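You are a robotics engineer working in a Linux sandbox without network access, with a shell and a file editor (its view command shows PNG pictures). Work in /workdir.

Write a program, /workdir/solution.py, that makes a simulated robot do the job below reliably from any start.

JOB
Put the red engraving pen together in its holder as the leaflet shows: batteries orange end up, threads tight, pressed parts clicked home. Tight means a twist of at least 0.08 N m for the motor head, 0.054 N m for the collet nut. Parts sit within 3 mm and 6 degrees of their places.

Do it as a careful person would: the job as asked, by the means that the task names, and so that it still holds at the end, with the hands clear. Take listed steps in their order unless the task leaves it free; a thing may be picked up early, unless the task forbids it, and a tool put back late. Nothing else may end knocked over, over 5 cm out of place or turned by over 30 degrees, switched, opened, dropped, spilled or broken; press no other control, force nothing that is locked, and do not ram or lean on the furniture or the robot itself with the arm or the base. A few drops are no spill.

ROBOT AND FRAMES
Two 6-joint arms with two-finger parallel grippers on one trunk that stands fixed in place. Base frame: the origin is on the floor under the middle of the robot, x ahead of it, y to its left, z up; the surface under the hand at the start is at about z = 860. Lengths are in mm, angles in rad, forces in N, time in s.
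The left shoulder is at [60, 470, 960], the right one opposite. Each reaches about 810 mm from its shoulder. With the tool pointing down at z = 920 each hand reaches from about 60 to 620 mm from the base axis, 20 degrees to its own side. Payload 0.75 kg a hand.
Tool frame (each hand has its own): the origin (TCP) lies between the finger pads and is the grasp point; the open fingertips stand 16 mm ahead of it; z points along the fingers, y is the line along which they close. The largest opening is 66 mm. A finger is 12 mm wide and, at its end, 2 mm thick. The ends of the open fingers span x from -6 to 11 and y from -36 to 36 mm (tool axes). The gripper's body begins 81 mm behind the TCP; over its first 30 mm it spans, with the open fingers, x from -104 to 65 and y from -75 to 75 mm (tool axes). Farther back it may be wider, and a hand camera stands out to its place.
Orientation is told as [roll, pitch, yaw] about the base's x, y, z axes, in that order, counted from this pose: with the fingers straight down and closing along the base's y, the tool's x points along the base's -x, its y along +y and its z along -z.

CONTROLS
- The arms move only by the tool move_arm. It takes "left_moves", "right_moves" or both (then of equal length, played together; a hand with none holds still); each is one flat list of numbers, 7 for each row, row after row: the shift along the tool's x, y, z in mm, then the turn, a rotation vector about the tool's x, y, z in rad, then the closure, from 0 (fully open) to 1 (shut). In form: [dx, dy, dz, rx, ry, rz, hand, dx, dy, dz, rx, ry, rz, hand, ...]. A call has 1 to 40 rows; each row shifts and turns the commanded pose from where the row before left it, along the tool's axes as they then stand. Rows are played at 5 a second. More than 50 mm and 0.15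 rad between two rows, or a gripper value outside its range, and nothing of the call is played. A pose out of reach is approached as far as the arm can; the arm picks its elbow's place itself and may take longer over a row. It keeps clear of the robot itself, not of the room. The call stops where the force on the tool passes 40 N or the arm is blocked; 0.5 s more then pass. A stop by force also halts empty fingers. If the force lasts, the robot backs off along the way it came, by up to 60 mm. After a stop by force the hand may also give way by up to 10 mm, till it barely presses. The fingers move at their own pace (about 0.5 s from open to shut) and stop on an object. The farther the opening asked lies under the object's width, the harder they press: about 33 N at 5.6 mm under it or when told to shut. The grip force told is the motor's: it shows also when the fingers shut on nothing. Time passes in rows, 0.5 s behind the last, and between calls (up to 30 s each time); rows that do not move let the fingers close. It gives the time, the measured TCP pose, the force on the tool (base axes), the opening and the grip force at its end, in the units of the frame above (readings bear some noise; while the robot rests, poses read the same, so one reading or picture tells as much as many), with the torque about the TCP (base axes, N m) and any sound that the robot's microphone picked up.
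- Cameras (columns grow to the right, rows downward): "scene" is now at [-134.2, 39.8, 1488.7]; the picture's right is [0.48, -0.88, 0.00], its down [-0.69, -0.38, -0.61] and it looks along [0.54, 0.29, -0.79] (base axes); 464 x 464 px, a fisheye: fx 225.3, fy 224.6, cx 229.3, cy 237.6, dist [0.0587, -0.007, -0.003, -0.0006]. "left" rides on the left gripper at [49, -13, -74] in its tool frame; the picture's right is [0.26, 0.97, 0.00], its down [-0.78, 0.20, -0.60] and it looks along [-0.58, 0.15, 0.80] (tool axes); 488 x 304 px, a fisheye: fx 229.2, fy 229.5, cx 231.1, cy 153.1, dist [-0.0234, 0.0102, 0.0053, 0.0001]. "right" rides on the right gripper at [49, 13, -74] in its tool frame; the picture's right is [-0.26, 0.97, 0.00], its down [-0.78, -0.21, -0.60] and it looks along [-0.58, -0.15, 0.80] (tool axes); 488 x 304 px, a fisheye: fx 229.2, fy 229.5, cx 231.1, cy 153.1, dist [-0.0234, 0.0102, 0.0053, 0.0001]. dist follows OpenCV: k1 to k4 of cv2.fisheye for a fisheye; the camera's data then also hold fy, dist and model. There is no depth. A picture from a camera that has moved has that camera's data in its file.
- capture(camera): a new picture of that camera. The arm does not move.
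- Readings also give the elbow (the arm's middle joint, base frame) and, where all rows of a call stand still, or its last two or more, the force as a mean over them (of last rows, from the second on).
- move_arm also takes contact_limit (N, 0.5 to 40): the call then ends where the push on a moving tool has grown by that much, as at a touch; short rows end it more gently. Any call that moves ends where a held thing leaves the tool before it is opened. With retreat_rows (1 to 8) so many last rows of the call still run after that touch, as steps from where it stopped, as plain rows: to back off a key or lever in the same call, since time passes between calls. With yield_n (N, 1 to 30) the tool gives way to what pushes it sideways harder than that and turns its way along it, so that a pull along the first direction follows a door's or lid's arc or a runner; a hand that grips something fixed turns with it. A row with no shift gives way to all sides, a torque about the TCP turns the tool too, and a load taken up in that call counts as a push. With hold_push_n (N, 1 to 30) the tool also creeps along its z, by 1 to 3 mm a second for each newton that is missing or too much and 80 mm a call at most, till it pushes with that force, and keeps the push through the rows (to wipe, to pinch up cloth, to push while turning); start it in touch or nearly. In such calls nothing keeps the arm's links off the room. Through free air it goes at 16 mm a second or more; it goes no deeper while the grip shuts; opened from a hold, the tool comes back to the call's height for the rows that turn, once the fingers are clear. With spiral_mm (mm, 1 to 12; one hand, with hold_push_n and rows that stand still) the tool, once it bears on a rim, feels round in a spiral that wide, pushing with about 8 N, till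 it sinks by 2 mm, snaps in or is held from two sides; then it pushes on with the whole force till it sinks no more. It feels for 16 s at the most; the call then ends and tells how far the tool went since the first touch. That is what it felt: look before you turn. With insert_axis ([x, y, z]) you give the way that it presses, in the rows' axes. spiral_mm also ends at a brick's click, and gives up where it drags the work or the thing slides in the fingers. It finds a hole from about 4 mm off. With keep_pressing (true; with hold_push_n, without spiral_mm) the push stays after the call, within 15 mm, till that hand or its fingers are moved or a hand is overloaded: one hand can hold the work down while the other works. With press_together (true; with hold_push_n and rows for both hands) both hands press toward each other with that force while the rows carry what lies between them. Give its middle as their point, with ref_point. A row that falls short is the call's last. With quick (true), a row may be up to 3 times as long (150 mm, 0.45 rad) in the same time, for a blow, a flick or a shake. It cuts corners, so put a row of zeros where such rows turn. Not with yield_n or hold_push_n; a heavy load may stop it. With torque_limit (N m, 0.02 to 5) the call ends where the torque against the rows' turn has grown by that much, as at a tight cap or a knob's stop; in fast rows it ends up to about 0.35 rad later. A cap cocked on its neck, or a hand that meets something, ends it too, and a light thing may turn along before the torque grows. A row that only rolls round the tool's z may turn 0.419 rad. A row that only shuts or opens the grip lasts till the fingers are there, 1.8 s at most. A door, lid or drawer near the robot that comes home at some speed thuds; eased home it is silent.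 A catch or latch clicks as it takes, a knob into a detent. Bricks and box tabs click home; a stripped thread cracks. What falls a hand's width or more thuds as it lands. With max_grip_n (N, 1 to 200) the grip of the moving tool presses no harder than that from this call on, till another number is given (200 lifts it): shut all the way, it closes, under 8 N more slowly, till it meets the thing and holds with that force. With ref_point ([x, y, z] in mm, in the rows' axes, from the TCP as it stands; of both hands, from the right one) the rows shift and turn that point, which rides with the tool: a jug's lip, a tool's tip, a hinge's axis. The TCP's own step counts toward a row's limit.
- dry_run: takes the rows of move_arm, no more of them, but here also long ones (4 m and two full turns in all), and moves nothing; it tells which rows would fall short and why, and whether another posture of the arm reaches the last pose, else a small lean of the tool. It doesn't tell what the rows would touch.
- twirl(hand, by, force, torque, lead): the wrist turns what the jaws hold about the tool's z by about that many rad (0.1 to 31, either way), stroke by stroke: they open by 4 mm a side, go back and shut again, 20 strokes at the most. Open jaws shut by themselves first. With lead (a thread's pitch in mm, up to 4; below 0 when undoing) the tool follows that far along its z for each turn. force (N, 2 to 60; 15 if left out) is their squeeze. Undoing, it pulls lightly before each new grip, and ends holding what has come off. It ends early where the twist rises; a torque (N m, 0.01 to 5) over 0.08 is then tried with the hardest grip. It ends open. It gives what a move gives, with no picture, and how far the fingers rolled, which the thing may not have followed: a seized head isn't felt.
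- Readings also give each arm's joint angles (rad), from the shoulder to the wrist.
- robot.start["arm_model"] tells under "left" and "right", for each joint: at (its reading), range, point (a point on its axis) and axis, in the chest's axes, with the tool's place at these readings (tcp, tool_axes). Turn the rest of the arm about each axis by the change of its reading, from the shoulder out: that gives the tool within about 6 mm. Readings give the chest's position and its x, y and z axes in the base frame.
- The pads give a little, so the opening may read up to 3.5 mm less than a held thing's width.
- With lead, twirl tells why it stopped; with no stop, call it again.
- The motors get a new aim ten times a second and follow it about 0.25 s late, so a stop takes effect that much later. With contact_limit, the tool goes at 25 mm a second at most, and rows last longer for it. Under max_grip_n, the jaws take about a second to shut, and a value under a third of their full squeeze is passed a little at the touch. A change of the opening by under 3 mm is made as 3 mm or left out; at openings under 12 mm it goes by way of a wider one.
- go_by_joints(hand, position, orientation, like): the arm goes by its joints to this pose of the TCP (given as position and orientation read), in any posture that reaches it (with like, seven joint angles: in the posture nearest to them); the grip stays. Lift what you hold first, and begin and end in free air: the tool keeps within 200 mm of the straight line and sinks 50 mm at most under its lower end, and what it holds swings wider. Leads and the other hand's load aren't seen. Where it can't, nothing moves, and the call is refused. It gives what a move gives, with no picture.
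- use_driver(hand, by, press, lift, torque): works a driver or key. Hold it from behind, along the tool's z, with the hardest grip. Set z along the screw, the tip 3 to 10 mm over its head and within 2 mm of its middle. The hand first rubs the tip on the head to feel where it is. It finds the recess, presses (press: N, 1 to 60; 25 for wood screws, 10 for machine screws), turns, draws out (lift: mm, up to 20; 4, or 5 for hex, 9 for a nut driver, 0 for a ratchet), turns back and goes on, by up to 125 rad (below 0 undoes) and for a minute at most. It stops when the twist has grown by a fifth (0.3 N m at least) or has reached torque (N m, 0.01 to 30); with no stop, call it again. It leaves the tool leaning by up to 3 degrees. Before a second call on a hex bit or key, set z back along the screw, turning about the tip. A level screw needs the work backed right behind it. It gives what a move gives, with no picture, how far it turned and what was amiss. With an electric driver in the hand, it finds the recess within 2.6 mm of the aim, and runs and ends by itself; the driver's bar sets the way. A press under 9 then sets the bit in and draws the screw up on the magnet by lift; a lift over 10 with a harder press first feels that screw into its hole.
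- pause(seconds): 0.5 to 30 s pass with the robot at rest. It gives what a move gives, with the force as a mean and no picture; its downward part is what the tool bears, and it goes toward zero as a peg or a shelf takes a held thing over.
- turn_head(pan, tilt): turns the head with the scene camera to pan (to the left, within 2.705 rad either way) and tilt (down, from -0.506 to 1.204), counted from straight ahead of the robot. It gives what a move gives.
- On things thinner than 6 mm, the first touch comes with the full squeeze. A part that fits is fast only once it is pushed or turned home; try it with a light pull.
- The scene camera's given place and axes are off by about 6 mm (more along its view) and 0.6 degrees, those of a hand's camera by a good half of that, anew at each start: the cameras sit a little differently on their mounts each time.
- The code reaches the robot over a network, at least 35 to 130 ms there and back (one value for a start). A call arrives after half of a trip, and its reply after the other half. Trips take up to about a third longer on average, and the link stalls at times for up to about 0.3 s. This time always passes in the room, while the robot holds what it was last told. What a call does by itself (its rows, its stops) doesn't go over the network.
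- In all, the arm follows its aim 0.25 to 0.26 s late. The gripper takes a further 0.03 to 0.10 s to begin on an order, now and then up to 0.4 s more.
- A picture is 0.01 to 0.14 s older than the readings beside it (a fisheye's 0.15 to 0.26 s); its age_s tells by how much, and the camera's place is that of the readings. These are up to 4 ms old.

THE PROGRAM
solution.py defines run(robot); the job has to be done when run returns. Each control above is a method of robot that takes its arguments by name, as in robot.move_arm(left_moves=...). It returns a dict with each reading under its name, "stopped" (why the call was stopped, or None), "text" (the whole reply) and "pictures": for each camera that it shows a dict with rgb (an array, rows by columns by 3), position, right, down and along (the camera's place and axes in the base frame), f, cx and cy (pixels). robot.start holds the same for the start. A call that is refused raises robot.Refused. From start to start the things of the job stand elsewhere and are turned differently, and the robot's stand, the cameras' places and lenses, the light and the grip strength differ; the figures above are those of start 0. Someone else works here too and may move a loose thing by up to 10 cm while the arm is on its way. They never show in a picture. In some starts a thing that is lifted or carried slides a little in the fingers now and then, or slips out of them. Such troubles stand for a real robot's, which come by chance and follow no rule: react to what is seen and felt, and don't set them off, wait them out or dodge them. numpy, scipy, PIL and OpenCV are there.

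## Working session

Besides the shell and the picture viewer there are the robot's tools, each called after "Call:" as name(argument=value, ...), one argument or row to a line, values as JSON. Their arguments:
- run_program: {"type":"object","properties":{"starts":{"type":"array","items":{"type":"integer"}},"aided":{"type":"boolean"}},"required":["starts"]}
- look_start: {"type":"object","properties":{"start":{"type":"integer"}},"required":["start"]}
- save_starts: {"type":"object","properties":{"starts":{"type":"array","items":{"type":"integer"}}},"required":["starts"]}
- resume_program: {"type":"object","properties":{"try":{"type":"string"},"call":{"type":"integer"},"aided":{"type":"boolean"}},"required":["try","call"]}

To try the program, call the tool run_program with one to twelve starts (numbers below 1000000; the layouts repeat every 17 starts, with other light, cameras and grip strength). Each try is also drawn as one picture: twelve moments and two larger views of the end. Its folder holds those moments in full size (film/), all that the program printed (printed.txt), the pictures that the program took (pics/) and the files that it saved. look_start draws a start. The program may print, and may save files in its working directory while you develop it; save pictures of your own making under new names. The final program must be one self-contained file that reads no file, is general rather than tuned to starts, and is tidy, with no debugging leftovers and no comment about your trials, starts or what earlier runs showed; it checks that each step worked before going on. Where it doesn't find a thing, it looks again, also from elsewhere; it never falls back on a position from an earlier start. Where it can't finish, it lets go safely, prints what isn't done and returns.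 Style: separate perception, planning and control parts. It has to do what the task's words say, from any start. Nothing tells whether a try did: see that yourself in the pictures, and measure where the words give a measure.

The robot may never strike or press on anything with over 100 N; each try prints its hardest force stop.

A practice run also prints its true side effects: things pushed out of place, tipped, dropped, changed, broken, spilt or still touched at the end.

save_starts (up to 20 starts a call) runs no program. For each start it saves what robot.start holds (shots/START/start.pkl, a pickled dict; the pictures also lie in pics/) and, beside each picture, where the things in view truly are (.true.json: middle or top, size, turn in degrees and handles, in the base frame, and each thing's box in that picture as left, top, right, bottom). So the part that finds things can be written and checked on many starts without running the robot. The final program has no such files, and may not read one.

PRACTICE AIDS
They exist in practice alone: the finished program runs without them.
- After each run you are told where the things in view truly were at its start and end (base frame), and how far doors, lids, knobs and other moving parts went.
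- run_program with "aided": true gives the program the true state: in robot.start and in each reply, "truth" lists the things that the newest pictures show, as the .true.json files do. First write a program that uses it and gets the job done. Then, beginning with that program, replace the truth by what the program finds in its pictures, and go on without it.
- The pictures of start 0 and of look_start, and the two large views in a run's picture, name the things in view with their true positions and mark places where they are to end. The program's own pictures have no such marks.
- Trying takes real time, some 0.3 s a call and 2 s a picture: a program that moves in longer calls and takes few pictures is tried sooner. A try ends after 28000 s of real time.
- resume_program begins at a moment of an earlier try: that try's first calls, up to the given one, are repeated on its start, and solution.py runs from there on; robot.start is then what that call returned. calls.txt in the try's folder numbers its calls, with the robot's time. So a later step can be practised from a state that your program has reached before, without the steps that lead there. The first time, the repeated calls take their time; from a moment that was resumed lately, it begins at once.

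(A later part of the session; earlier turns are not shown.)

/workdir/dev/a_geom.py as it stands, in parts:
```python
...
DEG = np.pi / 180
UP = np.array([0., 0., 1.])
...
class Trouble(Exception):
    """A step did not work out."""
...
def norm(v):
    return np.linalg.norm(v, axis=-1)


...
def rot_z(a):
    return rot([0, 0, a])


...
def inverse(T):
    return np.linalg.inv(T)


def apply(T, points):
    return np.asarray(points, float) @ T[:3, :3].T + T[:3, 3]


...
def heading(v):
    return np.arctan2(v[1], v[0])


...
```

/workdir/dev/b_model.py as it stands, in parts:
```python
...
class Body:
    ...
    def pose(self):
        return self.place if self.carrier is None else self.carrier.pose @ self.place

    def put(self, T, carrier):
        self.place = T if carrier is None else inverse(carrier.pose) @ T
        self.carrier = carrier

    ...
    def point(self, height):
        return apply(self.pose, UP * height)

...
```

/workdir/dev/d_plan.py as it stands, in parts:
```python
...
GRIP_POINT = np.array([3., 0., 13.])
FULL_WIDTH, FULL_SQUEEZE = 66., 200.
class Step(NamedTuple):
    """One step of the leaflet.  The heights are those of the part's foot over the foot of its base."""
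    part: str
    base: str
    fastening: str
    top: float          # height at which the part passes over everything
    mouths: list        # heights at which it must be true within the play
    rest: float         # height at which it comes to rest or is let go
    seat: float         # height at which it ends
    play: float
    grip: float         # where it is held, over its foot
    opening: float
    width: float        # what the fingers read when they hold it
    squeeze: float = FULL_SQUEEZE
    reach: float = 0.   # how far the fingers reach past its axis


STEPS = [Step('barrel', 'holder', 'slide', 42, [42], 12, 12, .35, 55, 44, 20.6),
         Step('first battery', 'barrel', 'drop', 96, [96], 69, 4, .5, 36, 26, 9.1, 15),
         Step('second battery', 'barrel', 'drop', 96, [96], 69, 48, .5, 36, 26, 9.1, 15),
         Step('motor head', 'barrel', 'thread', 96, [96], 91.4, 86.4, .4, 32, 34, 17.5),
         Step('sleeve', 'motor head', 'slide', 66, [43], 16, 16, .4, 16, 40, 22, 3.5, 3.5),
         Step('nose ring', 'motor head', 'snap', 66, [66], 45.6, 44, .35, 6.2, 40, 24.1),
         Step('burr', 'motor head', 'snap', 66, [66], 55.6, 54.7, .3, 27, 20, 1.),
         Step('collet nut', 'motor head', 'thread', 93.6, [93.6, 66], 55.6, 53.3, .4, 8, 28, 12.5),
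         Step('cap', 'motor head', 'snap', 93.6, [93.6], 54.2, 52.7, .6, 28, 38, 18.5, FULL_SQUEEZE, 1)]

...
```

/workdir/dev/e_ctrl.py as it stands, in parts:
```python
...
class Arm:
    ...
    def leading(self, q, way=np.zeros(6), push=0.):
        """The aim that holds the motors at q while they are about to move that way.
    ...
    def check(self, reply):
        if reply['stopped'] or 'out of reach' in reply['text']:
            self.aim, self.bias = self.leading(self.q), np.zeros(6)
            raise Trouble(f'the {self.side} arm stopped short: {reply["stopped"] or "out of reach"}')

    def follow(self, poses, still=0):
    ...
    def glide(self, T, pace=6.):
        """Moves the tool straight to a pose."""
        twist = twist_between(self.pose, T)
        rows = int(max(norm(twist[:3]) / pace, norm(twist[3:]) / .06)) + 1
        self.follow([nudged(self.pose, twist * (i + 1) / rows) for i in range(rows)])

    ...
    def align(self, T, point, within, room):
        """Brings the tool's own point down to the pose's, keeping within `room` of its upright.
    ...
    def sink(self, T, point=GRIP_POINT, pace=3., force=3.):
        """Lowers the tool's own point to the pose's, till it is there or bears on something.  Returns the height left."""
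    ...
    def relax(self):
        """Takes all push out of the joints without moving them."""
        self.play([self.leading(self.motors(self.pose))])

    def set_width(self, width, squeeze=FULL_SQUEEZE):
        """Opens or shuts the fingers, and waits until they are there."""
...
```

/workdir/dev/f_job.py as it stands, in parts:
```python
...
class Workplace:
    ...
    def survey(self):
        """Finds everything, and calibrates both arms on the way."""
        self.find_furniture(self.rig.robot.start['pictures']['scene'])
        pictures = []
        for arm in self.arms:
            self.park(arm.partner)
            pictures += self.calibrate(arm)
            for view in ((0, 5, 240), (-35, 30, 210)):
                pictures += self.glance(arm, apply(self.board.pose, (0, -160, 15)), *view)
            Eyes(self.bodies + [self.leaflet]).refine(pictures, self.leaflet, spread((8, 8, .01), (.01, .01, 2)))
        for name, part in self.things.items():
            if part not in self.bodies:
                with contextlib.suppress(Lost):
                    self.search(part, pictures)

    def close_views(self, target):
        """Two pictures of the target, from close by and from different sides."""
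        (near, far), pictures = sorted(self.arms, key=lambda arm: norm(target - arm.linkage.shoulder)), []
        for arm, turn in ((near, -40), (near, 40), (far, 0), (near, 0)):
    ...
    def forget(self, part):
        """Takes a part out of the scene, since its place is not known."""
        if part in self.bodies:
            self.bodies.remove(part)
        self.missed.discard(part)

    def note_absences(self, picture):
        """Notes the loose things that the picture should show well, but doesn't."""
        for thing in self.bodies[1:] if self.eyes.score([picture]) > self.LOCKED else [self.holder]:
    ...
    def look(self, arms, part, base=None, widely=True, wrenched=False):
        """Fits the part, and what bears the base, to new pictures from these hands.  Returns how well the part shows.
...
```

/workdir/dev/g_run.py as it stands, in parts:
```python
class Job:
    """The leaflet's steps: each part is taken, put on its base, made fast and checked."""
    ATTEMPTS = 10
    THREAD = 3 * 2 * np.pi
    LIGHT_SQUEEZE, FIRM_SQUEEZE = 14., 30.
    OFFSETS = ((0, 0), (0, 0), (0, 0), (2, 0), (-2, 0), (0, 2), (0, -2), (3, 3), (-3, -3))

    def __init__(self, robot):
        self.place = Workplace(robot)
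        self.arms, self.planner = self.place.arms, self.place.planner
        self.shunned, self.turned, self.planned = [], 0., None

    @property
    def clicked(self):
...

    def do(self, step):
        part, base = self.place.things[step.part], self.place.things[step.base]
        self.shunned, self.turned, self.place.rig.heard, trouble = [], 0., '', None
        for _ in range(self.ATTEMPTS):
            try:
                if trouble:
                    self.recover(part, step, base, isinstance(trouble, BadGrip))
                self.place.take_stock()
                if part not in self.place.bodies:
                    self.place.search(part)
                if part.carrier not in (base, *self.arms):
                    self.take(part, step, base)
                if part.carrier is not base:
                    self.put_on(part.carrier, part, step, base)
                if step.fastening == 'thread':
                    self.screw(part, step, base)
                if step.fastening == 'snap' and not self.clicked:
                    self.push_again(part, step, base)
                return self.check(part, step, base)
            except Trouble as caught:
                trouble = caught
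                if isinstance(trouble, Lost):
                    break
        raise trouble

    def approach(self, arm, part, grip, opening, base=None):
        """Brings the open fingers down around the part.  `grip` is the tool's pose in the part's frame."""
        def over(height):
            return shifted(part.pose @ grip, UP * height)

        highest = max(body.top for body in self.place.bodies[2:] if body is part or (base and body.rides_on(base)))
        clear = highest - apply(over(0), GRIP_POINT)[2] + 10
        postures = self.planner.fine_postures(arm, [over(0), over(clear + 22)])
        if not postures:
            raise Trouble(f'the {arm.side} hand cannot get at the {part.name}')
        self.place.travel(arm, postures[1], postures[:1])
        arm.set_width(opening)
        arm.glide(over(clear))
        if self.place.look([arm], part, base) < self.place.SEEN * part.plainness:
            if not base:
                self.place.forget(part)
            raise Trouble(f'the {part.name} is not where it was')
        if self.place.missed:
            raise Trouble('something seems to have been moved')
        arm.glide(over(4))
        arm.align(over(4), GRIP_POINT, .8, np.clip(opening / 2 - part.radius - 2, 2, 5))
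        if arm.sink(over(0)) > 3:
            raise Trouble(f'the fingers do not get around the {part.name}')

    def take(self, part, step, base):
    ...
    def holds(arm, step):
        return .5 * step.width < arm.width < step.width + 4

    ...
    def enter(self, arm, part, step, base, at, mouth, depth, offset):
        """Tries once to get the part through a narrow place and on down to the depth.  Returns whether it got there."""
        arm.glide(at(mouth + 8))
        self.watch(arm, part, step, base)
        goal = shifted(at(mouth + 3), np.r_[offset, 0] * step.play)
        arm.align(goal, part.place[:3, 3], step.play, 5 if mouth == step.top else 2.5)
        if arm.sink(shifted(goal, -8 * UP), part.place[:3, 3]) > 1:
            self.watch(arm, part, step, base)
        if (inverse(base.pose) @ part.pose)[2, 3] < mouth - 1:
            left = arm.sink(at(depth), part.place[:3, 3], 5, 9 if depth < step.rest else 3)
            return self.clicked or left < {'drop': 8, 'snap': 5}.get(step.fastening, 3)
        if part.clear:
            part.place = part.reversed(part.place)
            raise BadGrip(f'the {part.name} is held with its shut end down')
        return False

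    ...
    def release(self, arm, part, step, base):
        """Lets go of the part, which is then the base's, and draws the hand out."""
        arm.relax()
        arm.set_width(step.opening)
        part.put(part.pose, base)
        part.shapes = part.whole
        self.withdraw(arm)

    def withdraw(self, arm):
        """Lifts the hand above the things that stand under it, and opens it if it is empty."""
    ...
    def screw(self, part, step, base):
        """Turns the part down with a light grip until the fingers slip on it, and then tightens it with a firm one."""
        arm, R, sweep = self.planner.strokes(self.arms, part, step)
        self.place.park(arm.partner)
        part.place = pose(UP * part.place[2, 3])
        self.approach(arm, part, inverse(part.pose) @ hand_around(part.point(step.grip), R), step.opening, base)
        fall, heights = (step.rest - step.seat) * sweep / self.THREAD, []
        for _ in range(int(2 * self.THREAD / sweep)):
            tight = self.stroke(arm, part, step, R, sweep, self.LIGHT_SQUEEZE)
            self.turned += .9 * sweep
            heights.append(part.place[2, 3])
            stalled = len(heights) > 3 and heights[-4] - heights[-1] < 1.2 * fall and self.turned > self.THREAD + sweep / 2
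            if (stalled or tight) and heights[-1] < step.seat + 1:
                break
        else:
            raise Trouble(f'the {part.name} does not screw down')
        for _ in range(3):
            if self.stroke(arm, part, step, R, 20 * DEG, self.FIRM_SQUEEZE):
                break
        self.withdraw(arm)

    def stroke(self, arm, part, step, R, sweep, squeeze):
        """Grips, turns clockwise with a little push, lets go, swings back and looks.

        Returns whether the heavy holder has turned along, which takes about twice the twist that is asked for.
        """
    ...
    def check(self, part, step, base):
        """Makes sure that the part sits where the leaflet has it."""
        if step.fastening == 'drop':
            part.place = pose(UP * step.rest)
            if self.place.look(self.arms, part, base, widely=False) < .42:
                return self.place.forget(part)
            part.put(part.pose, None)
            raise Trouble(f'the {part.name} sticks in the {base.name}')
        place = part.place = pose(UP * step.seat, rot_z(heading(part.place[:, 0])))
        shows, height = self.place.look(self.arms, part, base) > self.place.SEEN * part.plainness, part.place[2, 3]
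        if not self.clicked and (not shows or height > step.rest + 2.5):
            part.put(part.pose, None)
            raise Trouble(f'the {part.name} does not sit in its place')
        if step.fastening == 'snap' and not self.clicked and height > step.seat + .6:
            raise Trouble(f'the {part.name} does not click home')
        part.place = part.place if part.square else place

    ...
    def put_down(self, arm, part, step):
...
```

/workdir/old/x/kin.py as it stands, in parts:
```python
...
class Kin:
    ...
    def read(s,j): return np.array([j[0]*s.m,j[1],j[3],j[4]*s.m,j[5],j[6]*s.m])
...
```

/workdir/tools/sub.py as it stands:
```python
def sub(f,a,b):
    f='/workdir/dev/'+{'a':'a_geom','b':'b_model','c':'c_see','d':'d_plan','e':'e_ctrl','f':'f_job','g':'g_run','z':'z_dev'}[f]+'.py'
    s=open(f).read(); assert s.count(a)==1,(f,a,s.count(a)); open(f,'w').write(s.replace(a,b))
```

```bash
cd /workdir && mkdir -p old/ctx10 && cp dev/[a-gz]_*.py old/ctx10/ && PYTHONPATH=tools python - <<'E'
from sub import sub
sub('g','''    LIGHT_SQUEEZE, FIRM_SQUEEZE = 14., 30.
''','''    FIRM_SQUEEZE = 30.
''')
sub('g','''        arm.glide(over(4))
        arm.align(over(4), GRIP_POINT, .8, np.clip(opening / 2 - part.radius - 2, 2, 5))
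        if arm.sink(over(0)) > 3:
            raise Trouble(f'the fingers do not get around the {part.name}')
''','''        for _ in range(3):
            arm.glide(over(4))
            arm.align(over(4), GRIP_POINT, .8, np.clip(opening / 2 - part.radius - 2, 2, 5))
            left = arm.sink(over(0))
            if left > -2.5:
                break
        if abs(left) > 3:
            raise Trouble(f'the fingers do not get around the {part.name}')
''')
sub('g','''5, 9 if depth < step.rest else 3)''','''5, min(9, 2 * step.squeeze) if depth < step.rest else 3)''')
sub('g','''            tight = self.stroke(arm, part, step, R, sweep, self.LIGHT_SQUEEZE)
            self.turned += .9 * sweep
            heights.append(part.place[2, 3])
            stalled = len(heights) > 3 and heights[-4] - heights[-1] < 1.2 * fall and self.turned > self.THREAD + sweep / 2
            if (stalled or tight) and heights[-1] < step.seat + 1:
                break
        else:
            raise Trouble(f'the {part.name} does not screw down')
        for _ in range(3):
            if self.stroke(arm, part, step, R, 20 * DEG, self.FIRM_SQUEEZE):
                break
''','''            self.stroke(arm, part, step, R, sweep, step.twirl)
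            self.turned += .85 * sweep / self.THREAD
            heights.append(part.place[2, 3])
            stalled = len(heights) > 3 and heights[-4] - heights[-1] < 1.2 * fall
            if stalled and self.turned > 1 and heights[-1] < step.seat + self.turned / 2:
                break
        else:
            raise Trouble(f'the {part.name} does not screw down')
        for tug in step.tugs:
            if self.stroke(arm, part, step, R, tug * DEG, self.FIRM_SQUEEZE):
                break
''')
sub('d','''    reach: float = 0.   # how far the fingers reach past its axis
''','''    reach: float = 0.   # how far the fingers reach past its axis
    twirl: float = 0.   # the squeeze that runs it down its thread, too light to turn the holder along
    tugs: tuple = ()    # the sweeps, in degrees, of the firm strokes that tighten it
''')
sub('d',"""86.4, .4, 32, 34, 17.5),""","""86.4, .4, 32, 34, 17.5, twirl=11, tugs=(20, 20, 20)),""")
sub('d',"""53.3, .4, 8, 28, 12.5),""","""53.3, .4, 8, 28, 12.5, twirl=14, tugs=(15,)),""")
sub('d',"""40, 22, 3.5, 3.5),""","""40, 22, 3.5, reach=3.5),""")
sub('d',"""18.5, FULL_SQUEEZE, 1)]""","""18.5, reach=1)]""")
sub('e','''        if reply['stopped'] or 'out of reach' in reply['text']:
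            self.aim, self.bias = self.leading(self.q), np.zeros(6)
            raise Trouble(f'the {self.side} arm stopped short: {reply["stopped"] or "out of reach"}')
''','''        fault = reply['stopped'] or next((words for words in ('out of reach', 'leant on') if words in reply['text']), None)
        if fault:
            self.aim, self.bias = self.leading(self.q), np.zeros(6)
            raise Trouble(f'a move of the {self.side} arm went wrong ({fault})')
''')
sub('g','''        for arm in self.arms:
            if part.carrier is arm and not self.holds(arm, step):
                part.put(part.pose, None)
                part.shapes = part.whole
                self.place.forget(part)
            elif part.carrier is arm and norm(part.point(0) - base.point(step.rest)) < 4:
                self.release(arm, part, step, base)
            if arm.closure == 1 and part.carrier is not arm:
                arm.relax()
                arm.set_width(step.opening)
            self.withdraw(arm)
        if let_go and part.carrier in self.arms:
            self.put_down(part.carrier, part, step)
''','''        arm = part.carrier
        if arm in self.arms:
            *aside, height = apply(inverse(base.pose), part.point(0))
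            held, entered = self.holds(arm, step), norm(np.array(aside)) < 4 and height < step.top - 1
            if entered and (height < step.rest + 4 or not held):
                self.release(arm, part, step, base)
                part.place = pose(UP * step.rest, rot_z(heading(part.place[:, 0])))
                if step.fastening != 'drop' and not self.shows(self.arms, part, base):
                    self.place.forget(part)
            elif not held:
                self.place.forget(part)
        for arm in self.arms:
            if arm.closure == 1 and part.carrier is not arm:
                arm.relax()
                arm.set_width(step.opening)
            self.withdraw(arm)
        if let_go and part.carrier in self.arms:
            self.put_down(part.carrier, part, step)
''')
sub('g','''        if self.place.look([arm], part, base) < self.place.SEEN * part.plainness:
            if not base:''','''        if not self.shows([arm], part, base):
            if not base:''')
sub('g','''        shows, height = self.place.look(self.arms, part, base) > self.place.SEEN * part.plainness, part.place[2, 3]''','''        shows, height = self.shows(self.arms, part, base), part.place[2, 3]''')
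sub('g','''    def do(self, step):''','''    def shows(self, arms, part, base):
        return self.place.look(arms, part, base) > self.place.SEEN * part.plainness

    def do(self, step):''')
sub('f','''        if part in self.bodies:
            self.bodies.remove(part)
        self.missed.discard(part)
''','''        if part in self.bodies:
            self.bodies.remove(part)
        part.put(part.pose, None)
        part.shapes = part.whole
        self.missed.discard(part)
''')
E
cat dev/c_see.py | sed -n '330,564p'
```

```text
            scores = picture.agreement(pixels + shifts[:, None], normals, blur) @ seen.trust
            peaks.append((scores.max(), pixel + shifts[scores.argmax()]))
        starts = []
        for _, at in sorted(peaks, key=lambda peak: -peak[0])[:1 + int(span // 25)]:
            options = pinned(at, slice(None))
            scores = seen.matches(picture, options, blur) - .1 * (self.DRAWS ** 2).sum(1)
            starts += [inverse(move) @ prior for move in options[np.argsort(-scores)[:1 + int(span > 12)]]]
        results = []
        for start in starts:
            self.move_camera(picture, start)
            cov = self.fit([picture], {picture: (picture.doubt, prior)}, self.FAR)[picture]
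            results.append((self.score([picture]), picture.base, cov))
        score, base, cov = max(results, key=lambda result: result[0])
        self.move_camera(picture, base)
        return score, cov

    def search(self, pictures, body, cov, blur=1.2):
        """Moves the body to the pose that suits the pictures best, among poses spread as the covariance says."""
        twists = self.DRAWS @ np.linalg.cholesky(cov).T
        T, riders = body.pose, [other for other in self.bodies if other.rides_on(body)]
        moves = np.array([T @ nudged(np.eye(4), twist) for twist in twists]) @ inverse(T)
        scores = sum(self.outline(picture, riders).matches(picture, moves, blur) for picture in pictures)
        body.place = body.place @ nudged(np.eye(4), twists[np.argmax(scores - .1 * (self.DRAWS ** 2).sum(1))])

    def follow_slide(self, pictures, part):
        """Moves a held part along its length to where the most of its outline shows."""
        shifts = np.arange(-15, 15.1)
        scores = -.1 * abs(shifts)
        for picture in pictures:
            seen = Outline(picture, [part], [part], hands=False)
            points = seen.points + shifts[:, None, None] * part.pose[:3, 2]
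            pixels, normals, usable = picture.trace(points, seen.tangents)
            usable &= picture.sees(points.reshape(-1, 3), self.others(part)).reshape(usable.shape)
            scores += ((picture.agreement(pixels, normals, 1.2) - .25) * usable) @ seen.trust
        part.place = part.place @ pose(UP * shifts[scores.argmax()])

    def scan(self, pictures, wanted, attitudes, spots, cell, blur=1.2):
        """Tries the first of the wanted bodies, which bears the rest, in each attitude at each spot.

        Returns the best score and pose for each cell of spots, the best cell first.
        """
        cells, found = np.unique((spots - spots.min(0, initial=1e4)) // cell, axis=0, return_inverse=True)[1].ravel(), []
        others = self.others(*wanted)
        for here in (spots[cells == k] for k in set(cells)):
            middle, options = here.mean(0), []
            useful = sorted((picture for picture in pictures if picture.sees(here + 8 * UP, others).mean() > .5),
                            key=lambda picture: norm(picture.eye - middle))[:3]
            shifts = [picture.project(here) - picture.project(middle) for picture in useful]
            for attitude in attitudes if useful else ():
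                wanted[0].put(shifted(attitude, middle), None)
                outlines = [Outline(picture, wanted, wanted, hands=False) for picture in useful]
                scores = sum(picture.agreement(seen.pixels + shift[:, None], seen.normals, blur) @ seen.trust
                             for picture, seen, shift in zip(useful, outlines, shifts))
                scores = scores / (sum(seen.trust.sum() for seen in outlines) + 5)
                options.append((scores.max(), shifted(attitude, here[scores.argmax()])))
            found += sorted(options, key=lambda option: -option[0])[:1]
        return sorted(found, key=lambda option: -option[0])


class Finder:
    """Finds a part that stands or lies somewhere on the board or the table."""

    def __init__(self, eyes, board):
        self.eyes, self.board = eyes, board

    def balance(self, picture):
        """Takes the board's colour in the picture as the measure for shades."""
        points = apply(self.board.pose, level_grid((0, 0, BOARD_TOP + .5), 80, 170, 10))
        seen = picture.sees(points, self.eyes.others())
        picture.wood = np.median(picture.sample(picture.project(points[seen] if seen.any() else points)), 0)

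    def grounded(self, spots):
        """The spots, set on whatever flat top lies there."""
        heights = np.full(len(spots), TABLE_Z)
        for body in self.eyes.bodies:
            local = apply(inverse(body.pose), spots)[:, :2]
            for box in body.shapes[:2] if not isinstance(body, Part) else ():
                over = ((local > box.low[:2]) & (local < box.high[:2])).all(1)
                heights[over] = heights[over].clip(body.point(box.high[2])[2])
        return np.c_[spots[:, :2], heights]

    def likeness(self, views, part, middles, axis):
        """How much more the views show the part's shades on it than around it, were its middle at these points."""
        total = count = 0
        for picture, seen in views:
            sight = unit(middles - picture.eye)[:, None]
            aside, on, around = unit(np.cross(axis, sight)), [], []
            for height, shade in part.shades.items():
                centres = (middles + axis * (height - part.length / 2))[:, None]
                on.append(picture.has_shade(centres + aside * part.radius * [[-.5], [0], [.5]], shade))
                around.append(picture.has_shade(centres + aside * (part.radius + 5) * [[-1], [1]], shade))
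            reach = part.length / 2 * norm(np.cross(axis, sight)) + part.radius * abs(sight @ axis) + 6
            around.append(picture.has_shade(middles[:, None] + np.cross(sight, aside) * reach[:, None] * [[-1], [1]], part.shade))
            total = total + seen * (np.hstack(on).mean(1) - 1.5 * np.hstack(around).mean(1))
            count = count + seen
        return total / (count + .7)

    def views(self, pictures, part, middles):
        return [(picture, picture.sees(middles, self.eyes.others(part))) for picture in pictures]

    def candidates(self, pictures, part, spots):
        """The few poses at these spots that suit the part's shades best."""
        others, found = [body for body in self.eyes.bodies if body is not part], []
        for height, attitudes in part.stances():
            middles = spots + UP * height
            views = self.views(pictures, part, middles)
            votes = sum(seen * (picture.has_shade(middles, part.shade) - .5) for picture, seen in views)
            keep = (votes > 0) & (np.min([body.distance(middles) for body in others], 0) > .4 * min(height, part.radius))
            views = [(picture, seen[keep]) for picture, seen in views]
            scores = np.max([self.likeness(views, part, middles[keep], T[:3, 2]) for T in attitudes[::2]], 0)
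            likely = spots[keep][scores > scores.max(initial=.6) - .4]
            found += [(self.merit(pictures, part, T, edges), T) for edges, T in self.eyes.scan(pictures, [part], attitudes, likely, 20)]
        return [T for _, T in sorted(found, key=lambda option: -option[0])[:5]]

    def merit(self, pictures, part, T, edges):
        middle = apply(T, [UP * part.length / 2])
        return (edges + .1) * self.likeness(self.views(pictures, part, middle), part, middle, T[:3, 2])[0]

    @staticmethod
    def doubt(part):
        return spread_about(pose(UP * part.length / 2, part.pose[:3, :3].T), (2, 2, 1.5), (3, 3, 8))

    def find(self, pictures, part, spots):
        """Puts the part where the pictures show it best, among these spots.  Returns how well they do."""
        results = [(0., part.pose)]
        for start in self.candidates(pictures, part, self.grounded(spots)):
            part.put(start, None)
            views = self.views(pictures, part, part.middle[None])
            useful = sorted((picture for picture, seen in views if seen[0]), key=lambda picture: norm(picture.eye - start[:3, 3]))[:4]
            self.eyes.refine(useful, part, self.doubt(part))
            results.append((self.merit(pictures, part, part.pose, self.eyes.score(useful, [part])), part.pose))
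        score, part.place = max(results, key=lambda result: result[0])
        return score

    def find_holder(self, pictures, holder):
        """Puts the holder, with all that it bears, where the pictures show it best."""
        was, load = holder.pose, [body for body in self.eyes.bodies if body.rides_on(holder)]
        attitudes = [pose(R=rot_z(turn * DEG) @ was[:3, :3]) for turn in range(-45, 45, 4)]
        found = self.eyes.scan(pictures, load, attitudes, level_grid(was[:3, 3], 110, 110, 2), 25, 2.)
        holder.put(found[0][1] if found else was, self.board)
        self.eyes.refine(pictures, holder, spread((3, 3, .03), (.03, .03, 3)))

    @staticmethod
    def upright(picture, part):
        """From -1 to 1: how much the picture favours the way round that a clear part is thought to be.

        More of the ground's colour comes through the far end if that is open than if it is shut.
        """
        sight = unit(part.middle - picture.eye)
        sign = np.sign(sight @ part.pose[:3, 2])
        axis = part.pose[:3, 2] * sign
        end, aside = part.middle + axis * (part.length / 2 - .7), unit(np.cross(axis, sight))
        slant, angles = unit(end - picture.eye) @ axis, np.arange(16) * np.pi / 8
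        ring = np.outer(np.cos(angles), aside) + np.outer(np.sin(angles), np.cross(axis, aside))
        disc = np.vstack([ring * 2, ring * 4.5])
        oval, tube, ground = (picture.sample(picture.project(points)) @ [1, 0, -1] for points in (
            end + disc, end + .7 * disc - axis * min(22, 7 + 8 * np.tan(np.arcsin(slant))), end + 2 * axis + 14 * ring[:9]))
        oval, ground = np.median(oval) - np.median(tube), ground - np.median(tube)
        shut = ((.15 - oval / ground.clip(1)) / .1).clip(-1, 1) * (ground > 30)
        return sign * shut.mean() * np.clip((slant - .4) / .2, 0, 1)

    def orient(self, pictures, part):
        """Turns a clear part's model the way round that the pictures show."""
        if sum(self.upright(picture, part) for picture in pictures) < 0:
            part.place = part.reversed(part.place)
        self.eyes.refine(pictures, part, self.doubt(part) / 4)


def locate_camera_on_hand(picture):
    """The camera's true pose in the tool frame, from the outlines of the open fingers, and the share of them found."""
    rows = [(apply(jaw, start + np.subtract(end, start) * ((np.arange(n) + 1) / (n + 1))[:, None]),
             np.tile(jaw[:3, :3] @ unit(np.subtract(end, start)), (n, 1)), np.full(n, least))
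            for jaw in Gripper.jaws(picture.width) for start, end, n, least in Gripper.OUTLINE]
    points, tangents, least = (np.concatenate(column) for column in zip(*rows))
    picture, given = copy.copy(picture), picture.mount
    picture.base = np.eye(4)
    shifts = np.array(list(itertools.product(np.arange(-11, 11.1), np.arange(-7, 7.1), np.arange(-13, 13.1))))
    pixels, normals, usable = picture.trace(points - shifts[:, None], tangents)
    picture.mount = shifted(given, shifts[(picture.agreement(pixels, normals, 1.5) * usable).sum(1).argmax()])
    information = np.linalg.inv(spread(5, .25))
    for reach in Eyes.FAR[2:]:
        pixels, normals, usable = picture.trace(points, tangents)
        offsets, contrast = picture.find_edges(pixels, normals, reach)
        pull = picture.sensitivity(points, pixels, normals)
        J = -np.hstack([pull, np.cross(points - picture.eye, pull)])
        weighted = J.T * usable * (contrast > least) / (1 + (offsets / (.25 * reach)) ** 2) / .5 ** 2
        step = np.linalg.solve(information + weighted @ J,
                               information @ twist_between(picture.mount, given) + weighted @ offsets)
        picture.mount = nudged(picture.mount, step)
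    return picture.mount, ((contrast > least) & (np.abs(offsets) < .7))[usable & (least > 2)].mean()


def level_grid(centre, half_x, half_y, pitch):
    """Spots on a level rectangle."""
    x, y = np.meshgrid(np.arange(-half_x, half_x + .1, pitch), np.arange(-half_y, half_y + .1, pitch))
    return np.c_[x.ravel(), y.ravel(), 0 * x.ravel()] + centre


def settle_on_table(picture, bodies, candidates):
    """Fits the first of the bodies from each candidate pose and leaves it at the best.  Returns the score there."""
    eyes, results = Eyes(bodies), [(0., bodies[0].place)]
    for _, bodies[0].place in candidates[:5]:
        eyes.fit([picture], {bodies[0]: (spread((10, 10, .01), (.01, .01, 5)), bodies[0].place)}, (2, 1.5, 1.5))
        results.append((eyes.score([picture]), bodies[0].place))
    score, bodies[0].place = max(results, key=lambda result: result[0])
    return score


def find_board(picture, board, holder):
    """Finds the parts board in a picture from the head, by its edges around the dark holder."""
    spots = level_grid((430, 0, TABLE_Z), 230, 350, 4)
    ring = np.array([rot_z(a)[:, 0] for a in np.arange(12) * np.pi / 6])
    inner, outer = (picture.sample(picture.project(spots[:, None] + ring * r + UP * 20)).max(-1) for r in (28, 72))
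    spots = spots[np.median(inner, 1) < .6 * np.quantile(outer, .3, axis=1)]
    attitudes = [pose(R=rot_z(yaw * DEG)) @ pose(-holder.place[:3, 3] * [1, 1, 0]) for yaw in range(-180, 180, 5)]
    candidates = Eyes([]).scan([picture], [board, holder], attitudes, spots, 80, 1.)
    return settle_on_table(picture, [board, holder], candidates)


def find_leaflet(picture, leaflet):
    """Finds the leaflet, which faces the robot: a white printed sheet with the coloured table before and beside it."""
    spots = level_grid((430, 0, TABLE_Z), 230, 700, 5)
    foot, top = LEAFLET[0].corners[[0, 2]] * [1, 0, 1]
    sheet = np.vstack([level_grid(point, 0, 180, 60) for point in np.linspace(foot, top, 12)[1::2]])
    table = np.vstack([level_grid(foot - (15, 0, 0), 0, 180, 60), level_grid(foot + (15, 230, 0), 15, 0, 15)])
    sheet, table = (picture.project(spots[:, None] + points) for points in (sheet, table))
    printed = picture.sample(sheet, picture.tensor(3.))[..., ::2].sum(-1) > .15
    merit = (printed * picture.paleness(sheet).clip(0) + 2 * picture.paleness(sheet).clip(None, 0)).mean(1)
    merit -= .5 * picture.paleness(table).mean(1)
    attitudes = [pose(R=rot_z(yaw * DEG)) for yaw in np.arange(-30, 31, 2.5)]
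    candidates = Eyes([]).scan([picture], [leaflet], attitudes, spots[merit >= merit.max() - .25], 30, 1.)
    return settle_on_table(picture, [leaflet], candidates)
```

```bash
cd /workdir && ./mk dev && python -c "import ast;ast.parse(open('solution.py').read())" && cat mk
```

```text
#!/bin/sh
# mk [experiment] : build solution.py ("mk dev" = final program + logging)
cd /workdir/dev
if [ -n "$1" ]; then cat a_geom.py b_model.py c_see.py d_plan.py e_ctrl.py f_job.py g_run.py z_dev.py $1.py > ../solution.py
else cat a_geom.py b_model.py c_see.py d_plan.py e_ctrl.py f_job.py g_run.py > ../solution.py; fi
python -m py_compile ../solution.py
```

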